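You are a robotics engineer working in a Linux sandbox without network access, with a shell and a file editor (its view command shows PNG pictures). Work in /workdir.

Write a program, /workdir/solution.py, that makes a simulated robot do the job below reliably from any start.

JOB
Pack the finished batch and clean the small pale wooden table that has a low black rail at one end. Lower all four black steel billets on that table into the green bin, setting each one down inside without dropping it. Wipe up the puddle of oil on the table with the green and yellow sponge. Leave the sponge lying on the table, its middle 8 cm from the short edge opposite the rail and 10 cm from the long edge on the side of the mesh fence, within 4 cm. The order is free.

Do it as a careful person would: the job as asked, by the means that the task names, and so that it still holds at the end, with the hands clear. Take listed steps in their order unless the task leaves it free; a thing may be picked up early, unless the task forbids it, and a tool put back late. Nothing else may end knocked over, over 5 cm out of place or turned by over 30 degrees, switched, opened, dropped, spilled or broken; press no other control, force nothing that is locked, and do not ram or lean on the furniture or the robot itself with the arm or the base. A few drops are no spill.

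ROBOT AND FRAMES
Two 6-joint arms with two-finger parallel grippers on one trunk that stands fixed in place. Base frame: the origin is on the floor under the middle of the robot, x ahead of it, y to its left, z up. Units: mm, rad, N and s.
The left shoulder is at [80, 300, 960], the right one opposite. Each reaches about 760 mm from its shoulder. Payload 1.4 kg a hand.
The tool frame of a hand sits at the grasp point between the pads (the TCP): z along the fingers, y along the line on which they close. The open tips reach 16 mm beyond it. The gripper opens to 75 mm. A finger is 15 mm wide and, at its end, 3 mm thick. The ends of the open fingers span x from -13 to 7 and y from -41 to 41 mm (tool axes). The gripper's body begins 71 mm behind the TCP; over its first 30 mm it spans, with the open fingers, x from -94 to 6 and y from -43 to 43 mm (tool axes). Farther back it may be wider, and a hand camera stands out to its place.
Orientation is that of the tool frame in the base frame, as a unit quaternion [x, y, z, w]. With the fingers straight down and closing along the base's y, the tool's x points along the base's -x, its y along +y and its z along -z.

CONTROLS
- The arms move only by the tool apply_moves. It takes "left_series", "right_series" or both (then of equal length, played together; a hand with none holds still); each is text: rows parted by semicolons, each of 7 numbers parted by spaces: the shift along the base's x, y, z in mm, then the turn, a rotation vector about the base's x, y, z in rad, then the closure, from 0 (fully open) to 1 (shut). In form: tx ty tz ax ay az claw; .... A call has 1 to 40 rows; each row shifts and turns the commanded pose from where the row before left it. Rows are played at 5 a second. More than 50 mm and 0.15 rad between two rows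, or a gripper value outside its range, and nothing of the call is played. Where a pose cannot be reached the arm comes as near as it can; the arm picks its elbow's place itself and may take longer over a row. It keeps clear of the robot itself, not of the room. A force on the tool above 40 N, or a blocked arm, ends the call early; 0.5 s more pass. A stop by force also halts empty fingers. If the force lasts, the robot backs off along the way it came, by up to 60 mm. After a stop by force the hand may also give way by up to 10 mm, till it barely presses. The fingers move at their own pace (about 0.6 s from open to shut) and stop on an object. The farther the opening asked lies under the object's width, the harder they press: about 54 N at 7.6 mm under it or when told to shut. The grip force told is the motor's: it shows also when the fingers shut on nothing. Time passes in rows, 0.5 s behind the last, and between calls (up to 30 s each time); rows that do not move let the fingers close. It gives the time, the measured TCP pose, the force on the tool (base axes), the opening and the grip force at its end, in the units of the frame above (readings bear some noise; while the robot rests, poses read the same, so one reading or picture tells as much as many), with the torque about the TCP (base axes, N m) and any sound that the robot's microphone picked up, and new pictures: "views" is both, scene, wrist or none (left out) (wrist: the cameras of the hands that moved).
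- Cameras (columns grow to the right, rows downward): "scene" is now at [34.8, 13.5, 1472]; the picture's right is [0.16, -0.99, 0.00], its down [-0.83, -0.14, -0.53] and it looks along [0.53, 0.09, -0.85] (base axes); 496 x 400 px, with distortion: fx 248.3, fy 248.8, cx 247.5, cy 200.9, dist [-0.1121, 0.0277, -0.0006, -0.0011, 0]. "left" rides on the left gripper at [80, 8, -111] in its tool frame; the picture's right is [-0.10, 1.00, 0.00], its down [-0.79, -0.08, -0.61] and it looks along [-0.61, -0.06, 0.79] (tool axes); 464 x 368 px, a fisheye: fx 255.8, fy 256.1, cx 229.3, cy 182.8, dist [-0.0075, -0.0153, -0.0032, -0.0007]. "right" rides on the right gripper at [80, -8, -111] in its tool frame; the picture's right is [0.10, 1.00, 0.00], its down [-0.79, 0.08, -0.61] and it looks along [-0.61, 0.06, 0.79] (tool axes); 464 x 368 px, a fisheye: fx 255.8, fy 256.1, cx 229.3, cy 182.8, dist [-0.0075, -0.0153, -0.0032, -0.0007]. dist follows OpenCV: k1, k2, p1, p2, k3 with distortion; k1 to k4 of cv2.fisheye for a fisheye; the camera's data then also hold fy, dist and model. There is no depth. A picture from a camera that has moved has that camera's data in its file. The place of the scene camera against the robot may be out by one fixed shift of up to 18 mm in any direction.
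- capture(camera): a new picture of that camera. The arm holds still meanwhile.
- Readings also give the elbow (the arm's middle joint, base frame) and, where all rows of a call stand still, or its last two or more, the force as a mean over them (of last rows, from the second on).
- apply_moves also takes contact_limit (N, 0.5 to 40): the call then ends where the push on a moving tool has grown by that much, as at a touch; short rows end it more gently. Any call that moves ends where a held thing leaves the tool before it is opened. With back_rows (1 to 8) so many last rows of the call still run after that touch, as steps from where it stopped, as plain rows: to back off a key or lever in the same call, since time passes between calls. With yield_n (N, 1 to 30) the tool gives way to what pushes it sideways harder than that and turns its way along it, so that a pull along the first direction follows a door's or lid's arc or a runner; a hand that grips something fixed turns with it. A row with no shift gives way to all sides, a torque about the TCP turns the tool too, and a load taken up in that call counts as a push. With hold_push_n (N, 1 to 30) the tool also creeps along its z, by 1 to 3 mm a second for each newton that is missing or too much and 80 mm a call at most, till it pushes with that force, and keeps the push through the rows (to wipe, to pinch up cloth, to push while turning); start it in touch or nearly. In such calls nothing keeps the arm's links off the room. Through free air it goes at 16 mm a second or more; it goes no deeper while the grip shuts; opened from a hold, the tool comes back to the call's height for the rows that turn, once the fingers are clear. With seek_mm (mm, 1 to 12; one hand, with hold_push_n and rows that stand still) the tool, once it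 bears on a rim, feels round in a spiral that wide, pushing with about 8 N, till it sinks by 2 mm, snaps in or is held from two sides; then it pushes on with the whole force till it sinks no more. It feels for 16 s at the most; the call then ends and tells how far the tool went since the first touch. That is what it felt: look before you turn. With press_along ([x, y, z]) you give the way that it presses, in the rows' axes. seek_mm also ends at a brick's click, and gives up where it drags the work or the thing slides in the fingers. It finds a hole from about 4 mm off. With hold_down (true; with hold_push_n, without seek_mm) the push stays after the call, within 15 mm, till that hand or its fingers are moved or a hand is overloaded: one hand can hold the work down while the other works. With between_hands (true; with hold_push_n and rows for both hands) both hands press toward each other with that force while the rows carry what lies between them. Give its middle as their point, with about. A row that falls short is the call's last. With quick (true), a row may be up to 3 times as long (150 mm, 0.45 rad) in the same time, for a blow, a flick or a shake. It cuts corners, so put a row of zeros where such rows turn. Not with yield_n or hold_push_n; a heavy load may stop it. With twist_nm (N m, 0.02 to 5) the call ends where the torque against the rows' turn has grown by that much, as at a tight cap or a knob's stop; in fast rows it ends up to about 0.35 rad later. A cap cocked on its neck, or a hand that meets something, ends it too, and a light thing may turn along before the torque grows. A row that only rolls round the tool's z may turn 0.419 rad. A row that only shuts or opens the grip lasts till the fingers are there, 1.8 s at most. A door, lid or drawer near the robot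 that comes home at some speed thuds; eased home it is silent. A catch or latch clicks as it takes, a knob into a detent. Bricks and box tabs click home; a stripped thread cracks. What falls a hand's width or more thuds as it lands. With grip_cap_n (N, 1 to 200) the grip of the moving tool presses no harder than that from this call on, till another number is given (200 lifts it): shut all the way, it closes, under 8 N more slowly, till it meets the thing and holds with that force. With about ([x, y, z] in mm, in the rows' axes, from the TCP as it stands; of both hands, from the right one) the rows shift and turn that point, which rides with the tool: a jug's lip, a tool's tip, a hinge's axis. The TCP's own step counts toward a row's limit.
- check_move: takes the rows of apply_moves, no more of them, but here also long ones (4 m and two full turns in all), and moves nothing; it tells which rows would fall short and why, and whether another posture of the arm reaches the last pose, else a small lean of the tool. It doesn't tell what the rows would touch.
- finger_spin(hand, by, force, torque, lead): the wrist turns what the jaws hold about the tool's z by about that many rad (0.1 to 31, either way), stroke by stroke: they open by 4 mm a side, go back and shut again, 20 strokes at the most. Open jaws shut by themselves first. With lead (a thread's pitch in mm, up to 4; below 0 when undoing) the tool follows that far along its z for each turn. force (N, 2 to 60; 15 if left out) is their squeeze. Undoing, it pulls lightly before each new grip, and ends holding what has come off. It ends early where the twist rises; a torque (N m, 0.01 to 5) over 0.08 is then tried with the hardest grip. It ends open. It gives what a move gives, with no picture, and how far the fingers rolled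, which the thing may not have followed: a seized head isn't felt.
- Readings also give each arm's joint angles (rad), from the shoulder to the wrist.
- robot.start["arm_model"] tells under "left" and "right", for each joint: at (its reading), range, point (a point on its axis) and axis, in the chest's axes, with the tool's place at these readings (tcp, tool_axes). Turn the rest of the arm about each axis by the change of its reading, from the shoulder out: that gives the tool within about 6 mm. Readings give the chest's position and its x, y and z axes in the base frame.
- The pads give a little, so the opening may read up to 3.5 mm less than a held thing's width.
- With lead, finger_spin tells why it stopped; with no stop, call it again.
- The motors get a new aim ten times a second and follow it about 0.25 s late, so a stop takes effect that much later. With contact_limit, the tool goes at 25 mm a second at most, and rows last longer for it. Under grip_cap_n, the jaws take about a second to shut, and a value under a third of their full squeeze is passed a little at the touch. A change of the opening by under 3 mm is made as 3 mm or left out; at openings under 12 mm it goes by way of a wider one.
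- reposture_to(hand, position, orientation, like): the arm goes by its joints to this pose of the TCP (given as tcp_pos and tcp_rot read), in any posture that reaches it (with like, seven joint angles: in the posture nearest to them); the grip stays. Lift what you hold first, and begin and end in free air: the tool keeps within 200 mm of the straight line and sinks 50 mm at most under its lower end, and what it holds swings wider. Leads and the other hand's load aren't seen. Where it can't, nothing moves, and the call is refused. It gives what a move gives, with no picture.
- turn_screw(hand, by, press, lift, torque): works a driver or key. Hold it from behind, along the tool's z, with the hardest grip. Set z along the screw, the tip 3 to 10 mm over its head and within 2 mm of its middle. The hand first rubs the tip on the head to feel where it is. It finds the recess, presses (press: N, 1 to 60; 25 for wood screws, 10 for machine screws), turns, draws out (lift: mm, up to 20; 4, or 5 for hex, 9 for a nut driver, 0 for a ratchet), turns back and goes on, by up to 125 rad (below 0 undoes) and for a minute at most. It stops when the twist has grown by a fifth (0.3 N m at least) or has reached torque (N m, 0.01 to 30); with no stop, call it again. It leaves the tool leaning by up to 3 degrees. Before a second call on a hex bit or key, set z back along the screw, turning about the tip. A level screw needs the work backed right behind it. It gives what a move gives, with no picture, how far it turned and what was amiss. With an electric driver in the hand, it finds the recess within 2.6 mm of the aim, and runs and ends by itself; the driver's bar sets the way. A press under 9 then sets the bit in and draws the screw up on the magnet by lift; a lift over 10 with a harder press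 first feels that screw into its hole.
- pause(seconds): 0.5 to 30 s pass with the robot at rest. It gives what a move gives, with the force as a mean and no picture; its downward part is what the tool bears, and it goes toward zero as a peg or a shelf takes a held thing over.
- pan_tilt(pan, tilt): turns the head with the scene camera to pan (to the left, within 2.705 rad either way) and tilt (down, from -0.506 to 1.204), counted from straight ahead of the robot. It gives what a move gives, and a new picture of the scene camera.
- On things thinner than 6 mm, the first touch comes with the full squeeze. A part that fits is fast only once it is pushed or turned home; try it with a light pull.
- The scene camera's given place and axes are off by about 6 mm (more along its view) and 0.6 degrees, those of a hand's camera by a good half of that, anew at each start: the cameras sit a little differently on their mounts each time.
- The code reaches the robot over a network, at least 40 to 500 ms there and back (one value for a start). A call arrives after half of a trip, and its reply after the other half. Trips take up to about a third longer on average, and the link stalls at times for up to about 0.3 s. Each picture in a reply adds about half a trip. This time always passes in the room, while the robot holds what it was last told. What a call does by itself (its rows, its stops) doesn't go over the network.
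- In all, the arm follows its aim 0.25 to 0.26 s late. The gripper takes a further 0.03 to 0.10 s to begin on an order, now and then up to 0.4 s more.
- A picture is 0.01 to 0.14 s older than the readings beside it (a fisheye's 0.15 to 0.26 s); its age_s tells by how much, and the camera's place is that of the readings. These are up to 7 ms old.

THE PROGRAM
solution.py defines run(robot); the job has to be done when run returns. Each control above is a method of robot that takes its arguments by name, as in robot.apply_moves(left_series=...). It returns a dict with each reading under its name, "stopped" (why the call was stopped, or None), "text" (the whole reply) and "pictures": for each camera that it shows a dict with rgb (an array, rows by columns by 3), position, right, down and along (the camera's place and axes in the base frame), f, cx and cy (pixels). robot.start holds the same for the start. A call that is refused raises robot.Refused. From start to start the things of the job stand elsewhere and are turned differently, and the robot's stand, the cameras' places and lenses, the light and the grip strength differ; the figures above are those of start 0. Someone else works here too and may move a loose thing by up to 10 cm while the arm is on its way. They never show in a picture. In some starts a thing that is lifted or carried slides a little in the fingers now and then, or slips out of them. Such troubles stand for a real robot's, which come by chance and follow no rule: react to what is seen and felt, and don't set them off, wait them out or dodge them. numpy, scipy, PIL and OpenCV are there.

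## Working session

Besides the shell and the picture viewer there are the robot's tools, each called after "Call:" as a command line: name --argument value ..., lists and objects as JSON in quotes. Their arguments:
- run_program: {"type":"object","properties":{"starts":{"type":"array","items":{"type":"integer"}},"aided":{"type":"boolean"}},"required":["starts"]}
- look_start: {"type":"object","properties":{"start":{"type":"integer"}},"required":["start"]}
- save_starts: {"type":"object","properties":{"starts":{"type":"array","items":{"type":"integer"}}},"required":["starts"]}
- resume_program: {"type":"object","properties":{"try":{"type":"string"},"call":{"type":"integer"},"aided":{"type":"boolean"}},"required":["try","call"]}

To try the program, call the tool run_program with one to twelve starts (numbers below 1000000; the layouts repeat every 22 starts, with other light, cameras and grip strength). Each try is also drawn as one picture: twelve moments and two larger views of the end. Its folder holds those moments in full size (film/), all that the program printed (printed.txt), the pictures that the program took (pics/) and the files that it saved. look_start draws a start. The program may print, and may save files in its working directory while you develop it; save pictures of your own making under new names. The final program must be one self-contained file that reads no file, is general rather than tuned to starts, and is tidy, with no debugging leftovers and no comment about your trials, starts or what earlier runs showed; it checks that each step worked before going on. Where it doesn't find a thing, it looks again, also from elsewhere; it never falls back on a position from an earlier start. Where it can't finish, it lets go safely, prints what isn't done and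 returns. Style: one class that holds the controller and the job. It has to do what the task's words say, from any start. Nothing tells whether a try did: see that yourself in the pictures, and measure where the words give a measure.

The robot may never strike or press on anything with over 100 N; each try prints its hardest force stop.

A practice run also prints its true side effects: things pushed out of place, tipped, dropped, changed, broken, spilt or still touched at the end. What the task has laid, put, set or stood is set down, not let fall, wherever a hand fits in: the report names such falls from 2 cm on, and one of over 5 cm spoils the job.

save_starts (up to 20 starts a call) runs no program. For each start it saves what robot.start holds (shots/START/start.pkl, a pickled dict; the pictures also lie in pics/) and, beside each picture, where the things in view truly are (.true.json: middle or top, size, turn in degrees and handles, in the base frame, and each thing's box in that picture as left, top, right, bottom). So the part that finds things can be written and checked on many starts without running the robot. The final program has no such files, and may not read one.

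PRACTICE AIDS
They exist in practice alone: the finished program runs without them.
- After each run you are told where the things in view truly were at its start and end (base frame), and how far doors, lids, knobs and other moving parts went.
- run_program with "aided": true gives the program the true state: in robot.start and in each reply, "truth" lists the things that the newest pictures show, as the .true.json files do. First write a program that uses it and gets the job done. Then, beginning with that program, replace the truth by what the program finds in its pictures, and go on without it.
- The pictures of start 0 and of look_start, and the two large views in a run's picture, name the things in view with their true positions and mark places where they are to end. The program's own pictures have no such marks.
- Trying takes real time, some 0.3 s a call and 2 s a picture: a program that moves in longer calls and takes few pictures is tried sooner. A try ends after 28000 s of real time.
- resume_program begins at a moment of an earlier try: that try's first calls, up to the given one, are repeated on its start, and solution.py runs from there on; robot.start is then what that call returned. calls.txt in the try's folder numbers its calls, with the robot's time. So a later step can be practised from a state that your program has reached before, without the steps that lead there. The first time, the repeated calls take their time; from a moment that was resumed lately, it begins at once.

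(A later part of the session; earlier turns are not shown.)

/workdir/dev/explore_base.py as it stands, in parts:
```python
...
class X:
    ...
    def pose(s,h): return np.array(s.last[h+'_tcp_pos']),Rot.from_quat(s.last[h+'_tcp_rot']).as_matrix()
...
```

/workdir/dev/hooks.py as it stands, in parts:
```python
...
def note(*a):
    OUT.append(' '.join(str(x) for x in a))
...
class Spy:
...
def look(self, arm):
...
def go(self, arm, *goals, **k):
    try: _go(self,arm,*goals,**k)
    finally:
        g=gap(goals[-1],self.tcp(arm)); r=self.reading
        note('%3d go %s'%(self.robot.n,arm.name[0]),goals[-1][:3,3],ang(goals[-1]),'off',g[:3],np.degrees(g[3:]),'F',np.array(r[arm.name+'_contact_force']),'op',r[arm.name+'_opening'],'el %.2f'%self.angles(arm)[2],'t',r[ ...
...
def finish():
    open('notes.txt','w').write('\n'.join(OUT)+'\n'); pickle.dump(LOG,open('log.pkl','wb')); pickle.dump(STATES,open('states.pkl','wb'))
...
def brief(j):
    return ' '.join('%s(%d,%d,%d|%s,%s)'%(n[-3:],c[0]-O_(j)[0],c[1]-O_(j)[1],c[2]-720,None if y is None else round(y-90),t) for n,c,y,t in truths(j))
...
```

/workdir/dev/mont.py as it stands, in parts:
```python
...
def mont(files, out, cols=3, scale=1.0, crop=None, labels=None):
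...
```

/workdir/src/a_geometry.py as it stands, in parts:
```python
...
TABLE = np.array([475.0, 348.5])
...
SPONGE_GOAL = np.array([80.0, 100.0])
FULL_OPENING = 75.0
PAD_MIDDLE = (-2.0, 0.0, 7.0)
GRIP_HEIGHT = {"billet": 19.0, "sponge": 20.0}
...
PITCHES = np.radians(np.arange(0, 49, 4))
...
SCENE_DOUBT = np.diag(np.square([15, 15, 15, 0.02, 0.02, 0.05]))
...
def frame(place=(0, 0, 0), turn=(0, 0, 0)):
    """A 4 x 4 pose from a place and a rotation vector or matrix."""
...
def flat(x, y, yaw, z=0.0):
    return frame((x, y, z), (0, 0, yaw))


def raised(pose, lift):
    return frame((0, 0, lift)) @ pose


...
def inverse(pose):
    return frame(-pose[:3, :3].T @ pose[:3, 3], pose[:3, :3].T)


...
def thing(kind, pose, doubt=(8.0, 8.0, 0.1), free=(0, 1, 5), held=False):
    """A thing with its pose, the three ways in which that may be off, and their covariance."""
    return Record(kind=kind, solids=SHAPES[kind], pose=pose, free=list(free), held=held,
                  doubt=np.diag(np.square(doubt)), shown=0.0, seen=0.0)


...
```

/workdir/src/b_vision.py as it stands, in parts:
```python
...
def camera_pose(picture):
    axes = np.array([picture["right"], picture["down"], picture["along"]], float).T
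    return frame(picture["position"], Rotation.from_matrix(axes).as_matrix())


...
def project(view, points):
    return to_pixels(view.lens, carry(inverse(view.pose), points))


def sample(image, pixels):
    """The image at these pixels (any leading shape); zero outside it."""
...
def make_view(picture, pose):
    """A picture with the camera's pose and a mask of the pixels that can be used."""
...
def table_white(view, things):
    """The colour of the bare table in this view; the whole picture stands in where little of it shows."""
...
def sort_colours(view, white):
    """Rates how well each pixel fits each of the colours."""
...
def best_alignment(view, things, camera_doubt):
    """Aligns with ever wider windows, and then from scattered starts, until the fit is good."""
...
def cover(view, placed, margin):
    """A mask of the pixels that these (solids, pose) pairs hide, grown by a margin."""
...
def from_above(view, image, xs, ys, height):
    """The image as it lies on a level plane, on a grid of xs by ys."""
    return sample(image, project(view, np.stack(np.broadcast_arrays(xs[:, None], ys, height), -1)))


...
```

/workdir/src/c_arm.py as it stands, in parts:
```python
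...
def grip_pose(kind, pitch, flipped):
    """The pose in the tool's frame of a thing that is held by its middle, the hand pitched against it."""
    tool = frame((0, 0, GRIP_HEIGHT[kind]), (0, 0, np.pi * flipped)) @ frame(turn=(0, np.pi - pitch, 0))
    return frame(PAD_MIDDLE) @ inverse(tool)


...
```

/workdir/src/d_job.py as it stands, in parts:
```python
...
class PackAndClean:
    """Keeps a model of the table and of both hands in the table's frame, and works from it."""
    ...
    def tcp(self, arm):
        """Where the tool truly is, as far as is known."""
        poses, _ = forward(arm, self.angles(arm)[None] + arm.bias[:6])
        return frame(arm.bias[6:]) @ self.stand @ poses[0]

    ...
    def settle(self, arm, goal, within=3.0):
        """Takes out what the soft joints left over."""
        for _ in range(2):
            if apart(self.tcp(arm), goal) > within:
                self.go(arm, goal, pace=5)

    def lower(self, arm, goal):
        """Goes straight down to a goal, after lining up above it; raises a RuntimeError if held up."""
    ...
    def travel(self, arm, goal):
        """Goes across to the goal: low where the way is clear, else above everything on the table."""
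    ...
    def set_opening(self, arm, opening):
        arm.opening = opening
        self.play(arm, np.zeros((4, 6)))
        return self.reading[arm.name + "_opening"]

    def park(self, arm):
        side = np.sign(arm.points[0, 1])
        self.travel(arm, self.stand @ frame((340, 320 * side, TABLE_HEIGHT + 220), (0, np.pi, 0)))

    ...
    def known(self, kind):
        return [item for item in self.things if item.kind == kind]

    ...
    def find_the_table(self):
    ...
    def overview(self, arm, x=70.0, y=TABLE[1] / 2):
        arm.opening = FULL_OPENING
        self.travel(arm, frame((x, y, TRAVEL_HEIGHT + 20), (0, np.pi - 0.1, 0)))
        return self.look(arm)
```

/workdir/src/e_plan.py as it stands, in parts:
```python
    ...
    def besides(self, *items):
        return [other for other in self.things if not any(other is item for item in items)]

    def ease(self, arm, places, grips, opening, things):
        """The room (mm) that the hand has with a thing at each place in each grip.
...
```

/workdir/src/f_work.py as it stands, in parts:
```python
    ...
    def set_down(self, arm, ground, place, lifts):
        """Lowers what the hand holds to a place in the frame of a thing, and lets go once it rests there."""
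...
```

```bash
cd /workdir && cat src/e_plan.py src/f_work.py dev/hooks.py dev/e6.py dev/build.sh dev/lib.py dev/show.py
```

```text
    # ------------------------------------------------------------ planning

    def besides(self, *items):
        return [other for other in self.things if not any(other is item for item in items)]

    def ease(self, arm, places, grips, opening, things):
        """The room (mm) that the hand has with a thing at each place in each grip.

        It counts the things around, the robot's trunk and the end of the arm's reach."""
        poses = (np.array(places)[:, None] @ np.linalg.inv(grips)).reshape(-1, 4, 4)
        lifted = poses.copy()
        lifted[:, 2, 3] = TRAVEL_HEIGHT
        angles, missing = self.postures(arm, np.r_[poses, lifted])
        ease = (40 * (angles[:, ELBOW] - 0.58) - 5 * missing).reshape(2, -1).min(0)
        rows = np.flatnonzero(ease > -1)
        if len(rows):
            points = hand_points(opening)
            as_read = forward(arm, angles[rows])[0]
            trunk = (as_read[:, 0, :3] @ points.T).min(1) + as_read[:, 0, 3] - TRUNK_FRONT
            ease[rows] = tightest(np.r_[clearances(poses[rows], points, things), [ease[rows], trunk]])
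        return np.minimum(ease, 15).reshape(len(places), len(grips))

    def berths(self):
        """Groups of places for the next billet in the bin, each with what it would rest on; the best first."""
        container = self.known("bin")[0]
        corners = sorted((container.pose @ flat(*(BERTH * signs), 0, BIN_FLOOR) for signs in product((1, -1), (1, -1))),
                         key=lambda pose: -carry(inverse(self.stand), pose[:3, 3])[0])
        for corner in corners:
            yield [(corner @ flat(x, y, 0), 0.4 * np.hypot(x, y)) for x, y in product((0, -4, 4), (0, -3, 3))], ()
        yield [(container.pose @ flat(x, y, 0, BIN_FLOOR), 0)
               for x, y in product(np.linspace(-54, 54, 7), np.linspace(-32, 32, 5))], ()
        for pair in combinations(filter(self.packed, self.things), 2):
            x, y, z = carry(inverse(pair[0].pose), pair[1].pose[:3, 3])
            if abs(x) < 25 and abs(y) < 65 and abs(z) < 10:
                yield [(pair[0].pose @ flat(x / 2 + shift, y / 2, 0, SIZES["billet"][2]), 0)
                       for shift in range(-15, 16, 5)], pair

    def berthing(self, arm, berth, grips, tilts=(0,)):
        """For each grip, the ease of the best place in a group of berths, and that place."""
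        group, support = berth
        things = self.besides(*support)
        container = self.known("bin")[0]
        options = []
        for (pose, cost), room in zip(group, tightest(clearances([pose for pose, _ in group], block_points("billet"), things))):
            inward = np.sign(pose[:3, 1] @ (pose[:3, 3] - container.pose[:3, 3]))
            leans = np.radians((0,) if support else (0, 8, 12, 16)) * inward
            options += [(tipped(pose, lean, tilt) @ flat(0, 0, turn), room, cost + 15 * abs(tilt))
                        for lean, tilt, turn in product(leans, tilts, (0, np.pi)) if room > 1]
        if not options:
            return np.full(len(grips), -np.inf), [None] * len(grips)
        places, rooms, costs = map(np.array, zip(*options))
        ease = self.ease(arm, places, grips, RELEASE["billet"], things)
        ease = tightest(np.array(np.broadcast_arrays(ease, rooms[:, None]))) - costs[:, None]
        return ease.max(0), places[ease.argmax(0)]

    def free_places(self, item):
        """Places on the table round a thing where it could be put instead, with a cost for the way."""
        yaws = yaw_of(item.pose), yaw_of(self.known("bin")[0].pose)
        places = np.array([flat(*(item.pose[:2, 3] + shift), yaw)
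                           for shift in product((-70, -35, 0, 35, 70), repeat=2) for yaw in yaws])
        room = clearances(places, block_points(item.kind), self.besides(item)).min(0)
        places = places[(room > 10) & over_table(places, 35)]
        return places, 0.02 * np.linalg.norm(places[:, :2, 3] - item.pose[:2, 3], axis=1)

    def plan_billet(self, billets):
        """Arm, billet and grip for the next move, and a place on the table to grip it anew if need be."""
        grips = np.array([grip_pose("billet", pitch, flipped) for flipped in (0, 1) for pitch in PITCHES])
        picking = np.array([[self.ease(arm, [item.pose], grips, SPREAD["billet"], self.besides(item))[0]
                             for arm in self.arms] for item in billets])
        for berth in self.berths():
            placing = np.array([np.tile(self.berthing(arm, berth, grips[:len(PITCHES)])[0], 2) for arm in self.arms])
            if placing.max() < ENOUGH_ROOM:
                continue
            direct = np.minimum(picking - PICK_RESERVE, placing) + 0.01 * picking
            number, hand, grip = np.unravel_index(direct.argmax(), direct.shape)
            if direct.max() > max(ENOUGH_ROOM, placing.max() - 1):
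                return self.arms[hand], billets[number], grips[grip], None
            for number in np.argsort(-direct.max((1, 2))):
                item = billets[number]
                places, costs = self.free_places(item)
                if not len(places):
                    continue
                there = np.stack([self.ease(arm, places, grips, SPREAD["billet"], self.besides(item))
                                  for arm in self.arms], 1)
                first = np.minimum(there, picking[number])
                then = np.minimum(there - PICK_RESERVE, placing) + 0.01 * there
                staged = np.minimum(first.max((1, 2)) - PICK_RESERVE, then.max((1, 2)))
                best = (staged + 0.2 * there[:, placing > placing.max() - 0.5].max(1) - costs).argmax()
                if staged[best] > max(ENOUGH_ROOM, direct.max() + 0.5):
                    liking = np.minimum(first[best], 7) + 0.01 * first[best] + (then[best].max(1) == then[best].max())[:, None]
                    hand, grip = np.unravel_index(liking.argmax(), liking.shape)
                    return self.arms[hand], item, grips[grip], places[best]
            if direct.max() > ENOUGH_ROOM:
                number, hand, grip = np.unravel_index(direct.argmax(), direct.shape)
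                return self.arms[hand], billets[number], grips[grip], None
        raise RuntimeError("no billet can be brought to a free place in the bin")

    # ------------------------------------------------------------ handling things

    def holding(self, arm):
        return self.reading[arm.name + "_opening"] > 12 and arm.opening == 0

    def pick(self, arm, item, grip):
        """Takes a thing in this grip and lifts it clear of the table."""
        planned = item.pose
        arm.opening = SPREAD[item.kind]
        for lift in (100, 35, 0):
            goal = raised(item.pose @ inverse(grip), lift)
            (self.travel if lift == 100 else self.lower)(arm, goal)
            self.look(arm)
            if len(self.besides(item)) == len(self.things) or apart(item.pose, planned) > 12:
                raise RuntimeError(f"the {item.kind} is no longer where it was")
        self.settle(arm, item.pose @ inverse(grip))
        if abs(self.set_opening(arm, 0) - SIZES[item.kind][1]) > 4:
            raise RuntimeError(f"the {item.kind} was not gripped")
        self.things = self.besides(item)
        lying = gap(grip, inverse(self.tcp(arm)) @ item.pose)
        arm.load, arm.grip = item, nudged(grip, lying * (1, 0, 1, 0, 1, 0))
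        self.go(arm, raised(self.tcp(arm), 45), pace=10, bearing=WEIGHT[item.kind])
        self.look(arm)

    def set_down(self, arm, ground, place, lifts):
        """Lowers what the hand holds to a place in the frame of a thing, and lets go once it rests there."""
        def goal(lift):
            return raised(ground.pose @ place @ inverse(arm.grip), lift)

        planned = ground.pose
        self.travel(arm, goal(lifts[0]))
        for lift in lifts[1:]:
            self.look(arm)
            if apart(ground.pose, planned) > 12:
                raise RuntimeError(f"the {ground.kind} is no longer where it was")
            self.lower(arm, goal(lift))
        self.go(arm, goal(-3), pace=5)
        self.go(arm, self.tcp(arm), bearing=-1.0)
        if abs(gap(goal(0), self.tcp(arm))[2]) > 8:
            raise RuntimeError(f"the {arm.load.kind} does not rest where it should")
        self.let_go(arm, carry(ground.pose @ place, arm.load.solids[0].corners)[:, 2].min())

    def let_go(self, arm, height):
        item, arm.load = arm.load, None
        middle = carry(item.pose, (0, 0, SIZES[item.kind][2] / 2))
        self.set_opening(arm, RELEASE[item.kind])
        self.things.append(thing(item.kind, flat(*middle[:2], yaw_of(item.pose), height), (2, 3, 0.03)))
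        self.go(arm, raised(self.tcp(arm), 45), pace=10, bearing=0.0)
        self.look(arm)

    def stow(self, arm):
        """Sets the held billet down in the bin."""
        container = self.known("bin")[0]
        for berth in self.berths():
            (ease,), (place,) = self.berthing(arm, berth, arm.grip[None], np.radians((0, -5, 5)))
            if ease > ENOUGH_ROOM:
                self.set_down(arm, container, inverse(container.pose) @ place, (150, 80, 40, 8))
                return
        raise RuntimeError("the billet fits nowhere in this grip")

    def pack_one(self, billets):
        arm, item, grip, stage = self.plan_billet(billets)
        self.pick(arm, item, grip)
        if stage is None:
            self.stow(arm)
        else:
            self.set_down(arm, self.things[0], stage, (45, 8))


# ===================== dev hooks
import pickle, time as _time
np.set_printoptions(precision=1, suppress=True, linewidth=170)
ORIGIN = None
LOG = []
STATES = {}
OUT = []
def note(*a):
    OUT.append(' '.join(str(x) for x in a))
def _draw(view, things, S=1.5):
    im=(255*(view.lens['rgb'][...,::-1]/255.)**.6).astype('uint8').copy()
    im[view.clear<.5]=im[view.clear<.5]//4*3
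    im=cv2.resize(im,None,fx=S,fy=S,interpolation=cv2.INTER_CUBIC)
    e=outlines(view,things); m=match(view,e,3) if len(e.point) else []
    for p,d in zip(e.pixel,m):
        c=(255,0,255) if np.isnan(d) else (0,0,255) if abs(d)<1.5 else (0,255,255)
        cv2.circle(im,tuple(np.int32(((p+.5)*S-.5)*8)),6,c,-1,cv2.LINE_AA,3)
    return im
class Spy:
    def __init__(s, robot):
        s._r=robot; s.start=robot.start; s.Refused=robot.Refused; s.n=0; s.truth=robot.start.get('truth'); LOG.append(('start',{},robot.start))
    def __getattr__(s, name):
        f=getattr(s._r,name)
        def call(**k):
            r=f(**k); s.n+=1; LOG.append((name,k,r))
            if r.get('truth'): s.truth=r['truth']
            if r.get('stopped'): note('   !! call',s.n,'stopped:',r['stopped'])
            return r
        return call
def ang(T):
    return np.degrees(Rotation.from_matrix(T[:3,:3]@np.diag([-1.,1,-1])).as_euler('yxz'))*(-1,1,1)
_look=PackAndClean.look; _go=PackAndClean.go; _upd=PackAndClean.update_things
def upd(self,view,cd,held=()):
    fit=_upd(self,view,cd,held); cv2.imwrite('v%03d.jpg'%self.robot.n,_draw(fit.view,fit.things)); return fit
def look(self, arm):
    import copy as _c
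    STATES[self.robot.n+1]=_c.deepcopy((arm.name,{k:(v if k!='reading' else {a:b for a,b in v.items() if a!='pictures'}) for k,v in vars(self).items() if k!='robot'}),{id(v):v for v in SHAPES.values()})
    b=self.tcp(arm); t0=_time.process_time(); fit=_look(self,arm); a=self.tcp(arm); g=gap(b,a)
    note('%3d look %s'%(self.robot.n,arm.name[0]),a[:3,3],ang(a),'d',g[:3],np.degrees(g[3:]),'sd',np.sqrt(np.diag(fit.camera_doubt))[:3],
         ' '.join('%s%d/%d'%(t.kind[:3],t.shown,100*t.seen) for t in fit.things if t.shown>1),'%.1fs'%(_time.process_time()-t0))
    if arm.load:
        p=arm.load.pose; note('      load',p[:3,3],np.degrees(Rotation.from_matrix(p[:3,:3]).as_euler('xyz')),'pad',carry(inverse(arm.grip),PAD_MIDDLE),true_load(self,arm))
    return fit
def go(self, arm, *goals, **k):
    try: _go(self,arm,*goals,**k)
    finally:
        g=gap(goals[-1],self.tcp(arm)); r=self.reading
        note('%3d go %s'%(self.robot.n,arm.name[0]),goals[-1][:3,3],ang(goals[-1]),'off',g[:3],np.degrees(g[3:]),'F',np.array(r[arm.name+'_contact_force']),'op',r[arm.name+'_opening'],'el %.2f'%self.angles(arm)[2],'t',r['time'])
PackAndClean.look=look; PackAndClean.go=go; PackAndClean.update_things=upd
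def finish():
    open('notes.txt','w').write('\n'.join(OUT)+'\n'); pickle.dump(LOG,open('log.pkl','wb')); pickle.dump(STATES,open('states.pkl','wb'))
def truths(job):
    return [(t['name'][-6:],t['centre'],t.get('yaw'),t.get('tilt')) for t in job.robot.truth or [] if t['name'] in('ground steel billet','pass bin','sponge')]
def parts(j,a,things=None):
    T=j.tcp(a)[None]; th=things or j.known('bin'); op=j.reading[a.name+'_opening']; F=finger_solids(op)
    out=[('tip',[F[0],F[2]]),('fbase',[F[1],F[3]])]+list(zip(('body','motor','wrist','stalk','cam'),[[h] for h in HAND]))
    b=j.known('bin')[0]; L=inverse(b.pose)@T[0]
    return 'inbin %s %s '%(L[:3,3],ang(L))+' '.join('%s %.1f'%(n,clearances(T,surface(s,1),th).min()) for n,s in out)+' | bin %s %.1f'%(b.pose[:2,3],np.degrees(yaw_of(b.pose)))
def brief(j):
    return ' '.join('%s(%d,%d,%d|%s,%s)'%(n[-3:],c[0]-O_(j)[0],c[1]-O_(j)[1],c[2]-720,None if y is None else round(y-90),t) for n,c,y,t in truths(j))
def O_(j): return (294,-235.6) if any(t['name']=='billet table' and t['top'][0]>480 for t in j.robot.start.get('truth') or []) else (244,-185.6)
def _wrap(name,before=None,after=None):
    f=getattr(PackAndClean,name,None)
    if not f: return
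    def g(self,*a,**k):
        if before: before(self,*a,**k)
        t0=_time.process_time()
        try: r=f(self,*a,**k)
        except Exception as e:
            note('  !! %s raised: %r'%(name,e)); raise
        if after: after(self,r,_time.process_time()-t0,*a,**k)
        return r
    setattr(PackAndClean,name,g)
_wrap('plan_billet',after=lambda s,r,t,*a: note('PLAN',r[0].name,r[1].pose[:2,3],ang(r[1].pose@inverse(r[2])),'stage',None if r[3] is None else (r[3][:2,3],round(np.degrees(yaw_of(r[3])))),'%.1fs'%t))
_wrap('set_down',before=lambda s,arm,g,p,*a: note('SET',g.kind,p[:3,3],np.degrees(Rotation.from_matrix(p[:3,:3]).as_euler('xyz'))))
_wrap('let_go',before=lambda s,arm,*a: note('LETGO',parts(s,arm)),after=lambda s,*a: note('  truth',brief(s),'\n  model',' '.join('%s(%d,%d,%d|%d)'%(t.kind[:3],*t.pose[:3,3],np.degrees(yaw_of(t.pose))) for t in s.things[1:])))
_wrap('pick'); _wrap('stow')

def true_load(j,arm):
    T=[t for t in truths(j) if (t[0]=='billet')==(arm.load.kind=='billet') and t[0]!='ss bin']
    if not T: return ''
    m=carry(arm.load.pose,(0,0,SIZES[arm.load.kind][2]/2)); d=[np.array(t[1])-(*O_(j),720)-m for t in T]; k=np.argmin(np.linalg.norm(d,axis=1))
    return 'true-model %s tilt %s'%(d[k],T[k][3])
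def run(robot):
    j=PackAndClean(Spy(robot))
    try:
        for a in j.arms: j.park(a)
        j.find_the_table()
        a=j.arms[0]
        j.overview(a); j.overview(a,60,240)
        _pb=j.plan_billet
        j.arms=[a]
        for k in range(8):
            loose=[b for b in j.known('billet') if not j.packed(b)]
            if not loose: break
            j.pack_one(loose)
        j.park(a); j.robot.capture(camera='scene'); note(brief(j))
    except RuntimeError as e: print('ERR',e)
    finally: finish()
#!/bin/bash
# usage: build.sh [extra files...]
cd /workdir; cat src/[a-z]_*.py "$@" > solution.py; python -m py_compile solution.py
import sys, pickle, json, glob
sys.path.insert(0,'/workdir/dev')
from mont import mont
exec(''.join(open(f).read() for f in sorted(glob.glob('/workdir/src/[a-z]_*.py'))))
np.set_printoptions(precision=1,suppress=True,linewidth=170)
def draw(view,things,S=2,window=3,gamma=.6):
    im=(255*(view.lens['rgb'][...,::-1]/255.)**gamma).astype('uint8').copy()
    im[view.clear<.5]//=2
    im=cv2.resize(im,None,fx=S,fy=S,interpolation=cv2.INTER_CUBIC)
    e=outlines(view,things); m=match(view,e,window)
    for p,d in zip(e.pixel,m):
        c=(255,0,255) if np.isnan(d) else (0,0,255) if abs(d)<1.5 else (0,255,255)
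        cv2.circle(im,tuple(np.int32(((p+.5)*S-.5)*8)),7,c,-1,cv2.LINE_AA,3)
    return im
def truth_things(T,origin,doubt=(.3,.3,.002)):
    out=[thing('table',np.eye(4),(0,0,0))]
    for o in T:
        k={'ground steel billet':'billet','pass bin':'bin','sponge':'sponge'}.get(o['name'])
        if k:
            c=np.array(o['centre'])-origin
            out.append(thing(k,flat(c[0],c[1],np.radians(90 if k=='sponge' else o['yaw']-90),0),doubt))
    return out
def table_probe(view):
    g=np.array([(x,y,0) for x in np.arange(10,TABLE[0],15) for y in np.arange(10,TABLE[1],15)])
    return project(view,g)
import sys,glob; sys.path.insert(0,'/workdir/dev')
from mont import mont
run=sys.argv[1]; ns=[int(x) for x in sys.argv[4:]]
f=[f'/workdir/runs/{run}/v%03d.jpg'%n for n in ns]
mont(f,'/workdir/dev/m0.png',int(sys.argv[2]),float(sys.argv[3]),labels=ns)
```

View /workdir/start0/pics/000_scene.png

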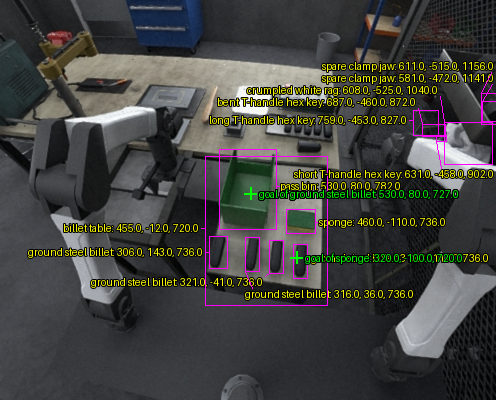

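```bash
cd /workdir && cat dev/t18.py dev/t16.py dev/t17.py dev/mont.py; ls runs runs/* | head -80; cat shots/0/pics/000_scene.true.json 2>/dev/null | head -60; ls shots/0 shots/0/pics
```

```text
exec(open('/workdir/dev/lib.py').read())
ims=[];lab=[]
xs,ys=np.arange(230,480,1.),np.arange(-10,200,1.)
for s in list(range(0,24)):
    S=pickle.load(open(f'shots/{s}/start.pkl','rb')); p=S['pictures']['scene']
    v=make_view(p,camera_pose(p)); sort_colours(v,table_white(v,[]))
    O=np.array([244,-185.6,720])+((50,-50,0) if s==21 else (0,0,0))
    v.pose=frame(-O)@v.pose
    T=[thing('table',np.eye(4),(0,0,0)),thing('bin',flat(286,265.6,0),(.1,.1,.001)),thing('sponge',flat(216,75.6,np.pi/2),(.1,.1,.001))]
    sort_colours(v,table_white(v,T)); f=best_alignment(v,T,SCENE_DOUBT)
    im=from_above(f.view,v.rgb,xs,ys,0)[::-1,::-1,::-1]
    ims.append(np.clip(im,0,255).astype('uint8')); lab.append(s)
mont(ims,'dev/m0.png',8,1,labels=lab)
exec(open('/workdir/dev/lib.py').read().replace("for f in sorted(glob.glob('/workdir/src/[a-z]_*.py')): exec(compile(open(f).read(),f,'exec'))","exec(''.join(open(f).read() for f in sorted(glob.glob('/workdir/src/[a-z]_*.py'))))"))
import time
def job(s,shift=(0,0,0)):
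    S=pickle.load(open(f'shots/{s}/start.pkl','rb')); j=PackAndClean(Record(start=S))
    O=np.array([244,-185.6,720]); j.stand=frame(-O-shift)
    j.things=[thing('table',np.eye(4)),thing('bin',flat(530-O[0],80-O[1],0)),thing('sponge',flat(460-O[0],-110-O[1],np.pi/2))]+[thing('billet',flat(x-O[0],y-O[1],0)) for x,y in((319,-117),(321,-41),(316,36),(306,143))]
    return j
if __name__=='__main__':
  for shift in ((0,0,0),(50,-50,0)):
    j=job(0,shift); grips=np.array([grip_pose('billet',p,0) for p in PITCHES]); print(np.degrees(PITCHES))
    for b in j.known('billet'):
        for a in j.arms: print(b.pose[:2,3],a.name[0],np.maximum(-9,j.ease(a,[b.pose],grips,54,[t for t in j.things if t is not b])[0]))
    B=j.known('bin')[0]
    for k in range(4):
        berth=list(j.berths())[k]; best=None
        for a in j.arms:
            t0=time.time(); e,p=j.berthing(a,berth,grips); L=inverse(B.pose)@p[e.argmax()]
            print(k,a.name[0],np.maximum(e,-9),L[:3,3],np.degrees(Rotation.from_matrix(L[:3,:3]).as_euler('xyz')),'%.1fs'%(time.time()-t0))
        j.things.append(thing('billet',berth[0][0][0]))
    for berth in list(j.berths())[5:]:
        for a in j.arms: print('top',a.name[0],np.maximum(-9,j.berthing(a,berth,grips)[0]))
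exec(open('/workdir/dev/t16.py').read().split("if __name__")[0])
for shift in ((0,0,0),(50,-50,0)):
    j=job(0,shift)
    for k in range(8):
        loose=[b for b in j.known('billet') if not j.packed(b)]
        if not loose: break
        t0=time.time()
        try: arm,item,grip,stage=j.plan_billet(loose)
        except RuntimeError as e: print(e); break
        T=item.pose@inverse(grip)
        print(arm.name,item.pose[:2,3],round(np.degrees(np.arccos(-T[2,2]))),None if stage is None else stage[:2,3],'%.1fs'%(time.time()-t0))
        j.things=j.besides(item)
        if stage is None:
            for berth in j.berths():
                (e,),(p,)=j.berthing(arm,berth,grip[None],np.radians((0,-5,5)))
                if e>ENOUGH_ROOM: break
            L=inverse(j.known('bin')[0].pose)@p; print('   ',round(e,1),L[:3,3],np.degrees(Rotation.from_matrix(L[:3,:3]).as_euler('xyz')))
            c=carry(p,(0,0,16.3)); stage=flat(c[0],c[1],yaw_of(p),5 if p[2,3]<20 else 37.6)
        j.things.append(thing('billet',stage))
import cv2, numpy as np, sys
def mont(files, out, cols=3, scale=1.0, crop=None, labels=None):
    ims=[]
    for i,f in enumerate(files):
        im=cv2.imread(f) if isinstance(f,str) else f
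        if crop: im=im[crop[1]:crop[3],crop[0]:crop[2]]
        im=cv2.resize(im,None,fx=scale,fy=scale,interpolation=cv2.INTER_CUBIC)
        cv2.putText(im,str(labels[i] if labels else (f if isinstance(f,str) else i)),(3,14),cv2.FONT_HERSHEY_SIMPLEX,0.45,(0,255,255),1)
        ims.append(im)
    h=max(i.shape[0] for i in ims); w=max(i.shape[1] for i in ims)
    rows=(len(ims)+cols-1)//cols
    M=np.zeros((rows*h,cols*w,3),np.uint8)
    for k,im in enumerate(ims):
        M[k//cols*h:k//cols*h+im.shape[0],k%cols*w:k%cols*w+im.shape[1]]=im
    cv2.imwrite(out,M)
runs:
003_start0
004_start0
005_start0
005_start2
005_start5
006_start0
007_start0
008_start0
009_start0
009_start3
009_start4
010_start0
010_start1
011_start0
012_start0
012_start1
012_start2

runs/003_start0:
calls.txt
film
film.png
log.pkl
pics
printed.txt
solution.py

runs/004_start0:
calls.txt
film
film.png
log.pkl
pics
printed.txt
solution.py

runs/005_start0:
calls.txt
film
film.png
log.pkl
pics
printed.txt
solution.py

runs/005_start2:
calls.txt
film
film.png
log.pkl
pics
printed.txt
solution.py

runs/005_start5:
calls.txt
film
film.png
log.pkl
pics
printed.txt
solution.py

runs/006_start0:
calls.txt
film
film.png
log.pkl
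notes.txt
pics
printed.txt
solution.py
v003.jpg
v005.jpg
v007.jpg
v009.jpg
v011.jpg
v016.jpg
v021.jpg
{"time_s": 0.0, "things": [{"name": "ground steel billet", "centre": [319.0, -117.0, 736.0], "size": [33.0, 99.0, 33.0], "yaw": 90.0, "tilt": 0, "foot_top_z": [720.0, 753.0], "box": [293, 244, 307, 278]}, {"name": "pass bin", "centre": [530.0, 80.0, 782.0], "size": [150.0, 235.0, 125.0], "yaw": 90.0, "tilt": 0, "foot_top_z": [720.0, 845.0], "handles": [[644.0, 80.0, 785.0]], "box": [219, 149, 276, 229]}, {"name": "ground steel billet", "centre": [321.0, -41.0, 736.0], "size": [33.0, 99.0, 33.0], "yaw": 90.0, "tilt": 0, "foot_top_z": [720.0, 753.0], "box": [269, 240, 283, 273]}, {"name": "ground steel billet", "centre": [316.0, 36.0, 736.0], "size": [33.0, 99.0, 33.0], "yaw": 90.0, "tilt": 0, "foot_top_z": [720.0, 753.0], "box": [245, 237, 259, 271]}, {"name": "ground steel billet", "centre": [306.0, 143.0, 736.0], "size": [33.0, 99.0, 33.0], "yaw": 90.0, "tilt": 0, "foot_top_z": [720.0, 753.0], "box": [209, 236, 227, 268]}, {"name": "sponge", "centre": [460.0, -110.0, 736.0], "corners": [[430.0, -65.0, 723.0], [430.0, -155.0, 723.0], [490.0, -155.0, 723.0], [490.0, -65.0, 749.0]], "top_z": 752.0, "box": [286, 209, 315, 233]}, {"name": "billet table", "top": [455.0, -12.0, 720.0], "size": [331.0, 413.0], "yaw": 90.0, "box": [205, 156, 327, 305]}, {"name": "short T-handle hex key", "centre": [631.0, -458.0, 902.0], "size": [78.0, 7.0, 233.0], "yaw": 125.0, "tilt": 0, "foot_top_z": [785.0, 1018.0], "box": [436, 135, 446, 141]}, {"name": "bent T-handle hex key", "centre": [687.0, -460.0, 872.0], "size": [84.0, 7.0, 293.0], "yaw": 110.0, "tilt": 0, "foot_top_z": [725.0, 1018.0], "box": [422, 124, 445, 136]}, {"name": "crumpled white rag", "centre": [608.0, -525.0, 1040.0], "corners":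 [[528.0, -548.0, 1038.0], [645.0, -573.0, 1012.0], [685.0, -491.0, 1038.0], [544.0, -491.0, 1033.0]], "top_z": 1069.0, "own_corners": [[645.0, -573.0, 1012.0], [654.0, -511.0, 1016.0], [584.0, -498.0, 1012.0], [573.0, -541.0, 1018.0]], "lies_open": 0.43, "box": [444, 122, 492, 164]}, {"name": "spare clamp jaw", "centre": [581.0, -472.0, 1141.0], "size": [32.0, 30.0, 66.0], "yaw": 88.0, "tilt": 0, "foot_top_z": [1108.0, 1174.0], "box": [482, 101, 502, 121]}, {"name": "long T-handle hex key", "centre": [759.0, -453.0, 827.0], "size": [72.0, 8.0, 383.0], "yaw": 102.0, "tilt": 0, "foot_top_z": [635.0, 1018.0], "box": [413, 110, 438, 135]}, {"name": "spare clamp jaw", "centre": [611.0, -515.0, 1156.0], "size": [32.0, 40.0, 95.0], "yaw": 98.0, "tilt": 0, "foot_top_z": [1108.0, 1203.0], "box": [481, 93, 502, 124]}]}shots/0:
pics
start.pkl

shots/0/pics:
000_left.json
000_left.png
000_left.true.json
000_right.json
000_right.png
000_right.true.json
000_scene.json
000_scene.png
000_scene.true.json
```

```bash
cd /workdir && cat > dev/t19.py <<'EOF'
exec(open('/workdir/dev/lib.py').read())
ims=[];lab=[]
for run in ('012_start0','012_start1','012_start2'):
    L=pickle.load(open(f'runs/{run}/log.pkl','rb'))
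    ps=[(n,r['pictures']['scene']) for n,(name,k,r) in enumerate(L) if 'scene' in (r.get('pictures') or {})]
    for n,p in ps[1:]:
        ims.append(cv2.resize(p['rgb'][120:330,170:380,::-1],None,fx=2,fy=2,interpolation=cv2.INTER_CUBIC)); lab.append(f'{run} {n}')
mont(ims,'dev/m0.png',3,1,labels=lab)
EOF
python dev/t19.py; cat runs/012_start0/printed.txt | head -30
```

```text
(no output)
```

View /workdir/dev/m0.png

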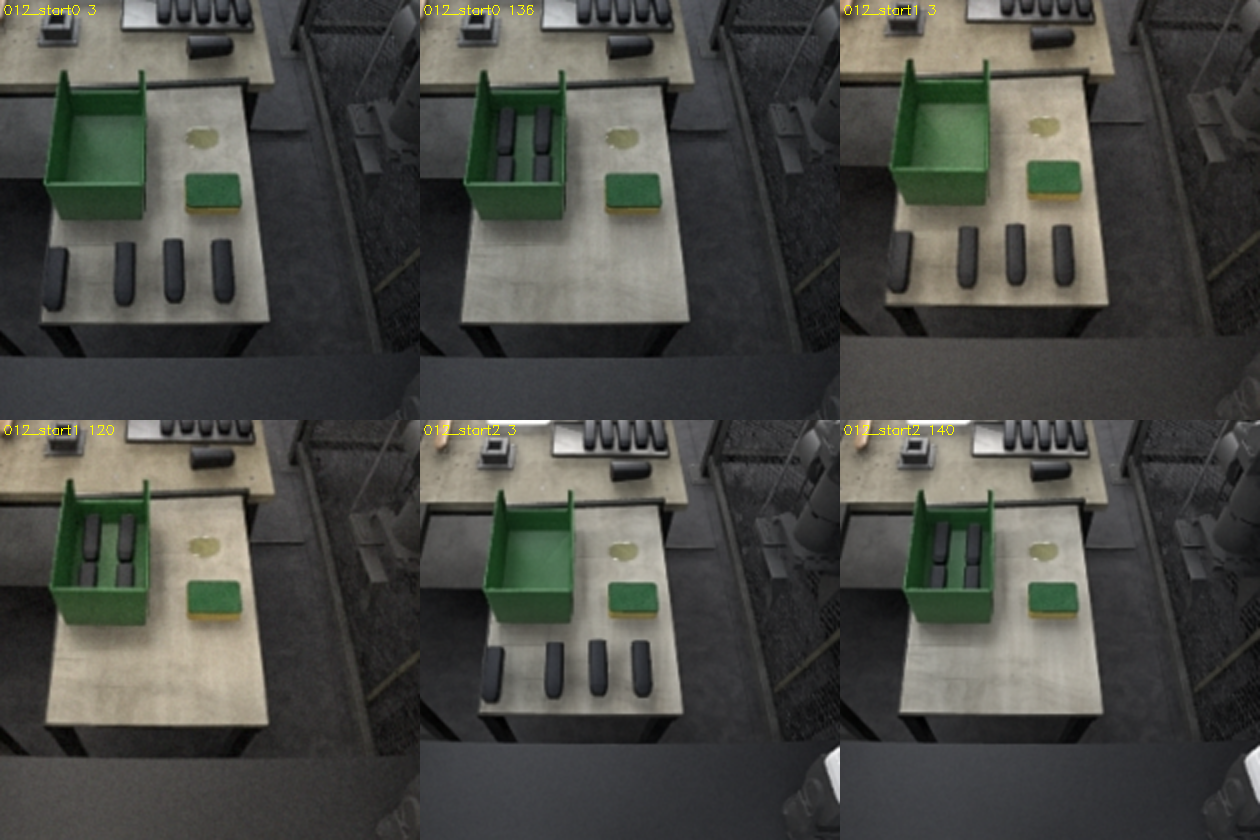

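```bash
cd /workdir && cat > dev/t20.py <<'EOF'
exec(open('/workdir/dev/lib.py').read())
ims=[];lab=[]
xs, ys = (np.arange(6, size - 4, 2.0) for size in TABLE)
for s in list(range(0,40)):
    S=pickle.load(open(f'shots/{s}/start.pkl','rb')); p=S['pictures']['scene']
    v=make_view(p,camera_pose(p)); sort_colours(v,table_white(v,[]))
    O=np.array([244,-185.6,720])+((50,-50,0) if s%22==21 else (0,0,0))
    v.pose=frame(-O)@v.pose
    T=[thing('table',np.eye(4),(0,0,0)),thing('bin',flat(286,265.6,0),(.1,.1,.001)),thing('sponge',flat(216,75.6,np.pi/2),(.1,.1,.001))]+[thing('billet',flat(x-244,y+185.6,0)) for x,y in((319,-117),(321,-41),(316,36),(306,143))]
    sort_colours(v,table_white(v,T)); f=best_alignment(v,T,SCENE_DOUBT); v=f.view
    free = v.clear * (1 - cover(v, [(part, item.pose) for item in f.things for part in [item.solids[item.kind=='table':]]], 3))
    shown = from_above(v, free.astype(np.float32), xs, ys, 0) > 0.99
    red, green, blue = np.moveaxis(from_above(v, cv2.GaussianBlur(v.rgb,(0,0),0.7), xs, ys, 0), -1, 0) + 5
    tint = np.log((red + green) / (2 * blue)); tint -= np.median(tint[shown])
    X,Y=np.meshgrid(xs,ys,indexing='ij'); d=np.hypot(X-347,Y-86)
    print(s,'in %.2f'%np.median(tint[d<18]),'out max %.2f 99%% %.2f'%(tint[(d>50)&shown].max(),np.percentile(tint[(d>50)&shown],99)), end=' | ' if s%3!=2 else '\n')
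    im=np.clip(128+tint*400,0,255).astype('uint8'); im=np.dstack([im]*3); im[~shown]=(60,0,0)
    ims.append(im[::-1,::-1].copy()); lab.append(s)
mont(ims,'dev/m0.png',10,0.8,labels=lab)
EOF
python dev/t20.py
```

```text
0 in 0.22 out max 0.03 99% 0.02 | 1 in 0.22 out max 0.04 99% 0.03 | 2 in 0.21 out max 0.03 99% 0.02
3 in 0.22 out max 0.02 99% 0.02 | 4 in 0.21 out max 0.03 99% 0.02 | 5 in 0.22 out max 0.04 99% 0.03
6 in 0.22 out max 0.04 99% 0.03 | 7 in 0.22 out max 0.05 99% 0.04 | 8 in 0.22 out max 0.03 99% 0.02
9 in 0.21 out max 0.06 99% 0.04 | 10 in 0.22 out max 0.03 99% 0.02 | 11 in 0.23 out max 0.03 99% 0.02
12 in 0.22 out max 0.05 99% 0.04 | 13 in 0.22 out max 0.02 99% 0.02 | 14 in 0.21 out max 0.03 99% 0.02
15 in 0.22 out max 0.03 99% 0.03 | 16 in 0.22 out max 0.03 99% 0.02 | 17 in 0.22 out max 0.05 99% 0.04
18 in 0.21 out max 0.03 99% 0.03 | 19 in 0.20 out max 0.03 99% 0.02 | 20 in 0.22 out max 0.04 99% 0.02
21 in 0.22 out max 0.04 99% 0.04 | 22 in 0.22 out max 0.03 99% 0.02 | 23 in 0.21 out max 0.08 99% 0.06
24 in 0.23 out max 0.04 99% 0.02 | 25 in 0.22 out max 0.07 99% 0.06 | 26 in 0.21 out max 0.05 99% 0.04
27 in 0.22 out max 0.05 99% 0.04 | 28 in 0.22 out max 0.03 99% 0.03 | 29 in 0.22 out max 0.04 99% 0.03
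30 in 0.22 out max 0.06 99% 0.05 | 31 in 0.22 out max 0.06 99% 0.04 | 32 in 0.22 out max 0.04 99% 0.03
33 in 0.22 out max 0.02 99% 0.02 | 34 in 0.22 out max 0.05 99% 0.04 | 35 in 0.22 out max 0.03 99% 0.02
36 in 0.22 out max 0.05 99% 0.04 | 37 in 0.23 out max 0.03 99% 0.02 | 38 in 0.22 out max 0.04 99% 0.03
39 in 0.22 out max 0.05 99% 0.04 | 
```

View /workdir/dev/m0.png

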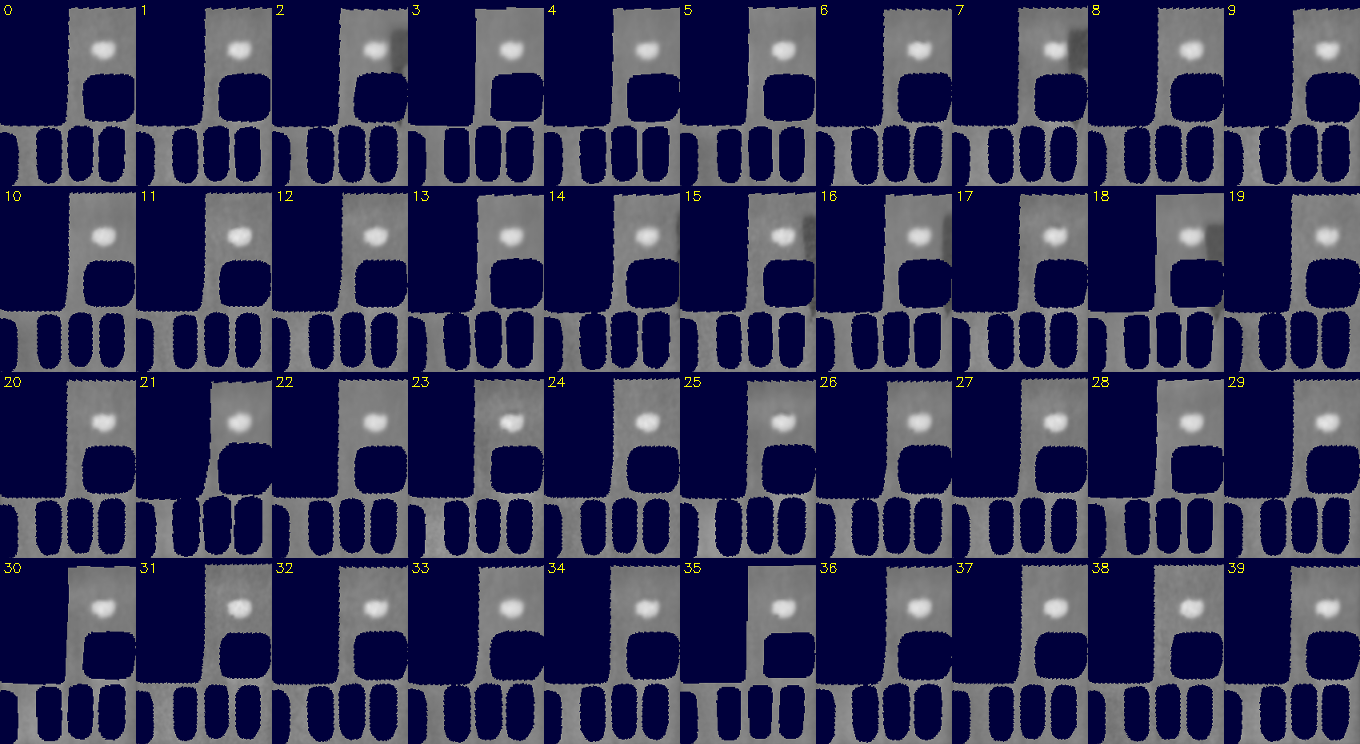

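```bash
cd /workdir && cat >> src/b_vision.py <<'EOF'


def find_oil(view, things):
    """Two masks over SPOTS: where the table's top is yellower than its wood, and where it shows at all."""
    hidden = cover(view, [(item.solids[item.kind == "table":], item.pose) for item in things], 3)
    pixels = project(view, SPOTS)
    shown = sample(view.clear * (1 - hidden), pixels) > 0.99
    red, green, blue = np.moveaxis(sample(cv2.GaussianBlur(view.rgb, (0, 0), 0.7), pixels), -1, 0) + 5
    tint = np.log((red + green) / (2 * blue))
    if shown.mean() < 0.1:
        return np.zeros_like(shown), np.zeros_like(shown)
    return shown & (tint > np.median(tint[shown]) + 0.11), shown
EOF
python - <<'EOF'
s=open('/workdir/src/a_geometry.py').read()
s=s.replace('''FULL_OPENING = 75.0
''','''SPOTS = np.stack(np.meshgrid(*(np.arange(8, size - 6, 2.0) for size in TABLE), 0, indexing="ij"), -1)[:, :, 0]
FULL_OPENING = 75.0
''')
open('/workdir/src/a_geometry.py','w').write(s)
EOF
cat > dev/e7.py <<'EOF'
def run(robot):
    j=PackAndClean(Spy(robot))
    try:
        for a in j.arms: j.park(a)
        view=j.find_the_table()
        oil,shown=find_oil(view,j.things); P=SPOTS[oil]; note('oil',len(P),P.min(0),P.max(0))
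        a=j.arms[1]
        j.overview(a,70,100); f=j.overview(a,140,60)
        oil,shown=find_oil(f.view,j.things); Q=SPOTS[oil]; note('oil',len(Q),Q.min(0) if len(Q) else 0,Q.max(0) if len(Q) else 0)
        item=j.known('sponge')[0]
        grips=np.array([grip_pose("sponge", pitch, flipped) for flipped in (0, 1) for pitch in PITCHES])
        e=j.ease(a,[item.pose],grips,75,j.besides(item))[0]; note('pick',e)
        c=P.mean(0)
        for yaw in range(-60,61,15):
            w=j.ease(a,[flat(c[0],c[1],np.radians(yaw))@flat(0,y,0) for y in(-45,45)],grips[:len(PITCHES)],55,j.besides(item)).min(0); note(yaw,np.maximum(w,-9))
        k=6+len(PITCHES)*int(e[6+len(PITCHES)]>e[6]); grip=grips[k]
        for lift in (100,35,0):
            (j.travel if lift==100 else j.lower)(a,raised(item.pose@inverse(grip),lift)); j.look(a)
        j.settle(a,item.pose@inverse(grip))
        for o in (64,60,56,52,48,44):
            note('open',o,j.set_opening(a,o),j.reading['right_grasp_force'])
        j.things=j.besides(item)
        a.load,a.grip=item,grip
        j.go(a,raised(j.tcp(a),45),pace=10); j.look(a)
        turn=flat(0,0,np.pi*(k>=len(PITCHES)))
        def at(y,z): return flat(c[0],c[1],np.radians(15))@flat(0,y,0,z)@turn@inverse(a.grip)
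        j.travel(a,at(-45,45)); j.look(a); j.lower(a,at(-45,8)); j.look(a)
        j.go(a,at(-45,0),pace=5); j.go(a,at(-45,0),bearing=-6)
        j.robot.capture(camera='right')
        j.go(a,at(45,0),pace=12); note(j.reading['text'][:600])
        j.robot.capture(camera='right')
        j.go(a,at(45,60),pace=12,bearing=0); j.look(a)
        j.travel(a,raised(frame((-100,0,0))@at(0,0),110)); j.look(a); j.robot.capture(camera='scene')
        j.travel(a,at(45,45)); j.look(a); j.lower(a,at(45,8))
        j.go(a,at(45,0),pace=5); j.go(a,at(45,0),bearing=-6)
        j.go(a,at(-45,0),pace=12);j.go(a,at(45,0),pace=12)
        j.go(a,at(45,60),pace=12,bearing=0)
        j.travel(a,raised(frame((-100,0,0))@at(0,0),110)); j.look(a); j.robot.capture(camera='scene')
        j.set_down(a,j.things[0],item.pose@np.eye(4) if 0 else flat(216,76,np.pi/2 if (flat(216,76,np.pi/2)@inverse(grip))[1,0]*(raised(flat(216,76,0),0)[0,0])*0==0 and k<0 else np.radians(15))@turn,(45,8))
        j.park(a); j.robot.capture(camera='scene'); note(brief(j))
    except RuntimeError as e: print('ERR',e)
    finally: finish()
EOF
dev/build.sh dev/hooks.py dev/e7.py
```

```text
(no output)
```

Call:
run_program --starts '[0]' --aided true

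```text
start 0: the program ran to its end; ended at 44 s after 17 calls; force stops 0; side effects: sponge is still touched; sponge was laid on the spill, not wiped over it; picture: runs/013_start0/film.png
truly, at the start (base frame, mm): ground steel billet middle [319.0, -117.0, 736.0], turned 90.0 degrees; pass bin middle [530.0, 80.0, 782.0], turned 90.0 degrees; ground steel billet middle [321.0, -41.0, 736.0], turned 90.0 degrees; ground steel billet middle [316.0, 36.0, 736.0], turned 90.0 degrees; ground steel billet middle [306.0, 143.0, 736.0], turned 90.0 degrees; sponge middle [460.0, -110.0, 736.0]; billet table top [455.0, -12.0, 720.0], turned 90.0 degrees; short T-handle hex key middle [631.0, -458.0, 902.0], turned 125.0 degrees; bent T-handle hex key middle [687.0, -460.0, 872.0], turned 110.0 degrees; crumpled white rag middle [608.0, -525.0, 1040.0], its own corners [[645.0, -573.0, 1012.0], [654.0, -511.0, 1016.0], [584.0, -498.0, 1012.0], [573.0, -541.0, 1018.0]], 43% lying open; spare clamp jaw middle [581.0, -472.0, 1141.0], turned 88.0 degrees; long T-handle hex key middle [759.0, -453.0, 827.0], turned 102.0 degrees; spare clamp jaw middle [611.0, -515.0, 1156.0], turned 98.0 degrees
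truly, at the end (base frame, mm): ground steel billet middle [319.0, -117.0, 736.0], turned 90.0 degrees; pass bin middle [530.0, 80.0, 782.0], turned 90.0 degrees; ground steel billet middle [321.0, -41.0, 736.0], turned 90.0 degrees; ground steel billet middle [316.0, 36.0, 736.0], turned 90.0 degrees; ground steel billet middle [306.0, 143.0, 736.0], turned 90.0 degrees; sponge middle [460.0, -110.0, 736.0]; billet table top [455.0, -12.0, 720.0], turned 90.0 degrees; flared steel billet middle [815.0, -130.0, 738.0], turned -173.0 degrees; short T-handle hex key middle [631.0, -458.0, 902.0], turned 125.0 degrees
ERR the right hand stopped: stopped in row 2 (right hand): the held thing left the tool; the commanded pose is now the measured one
```

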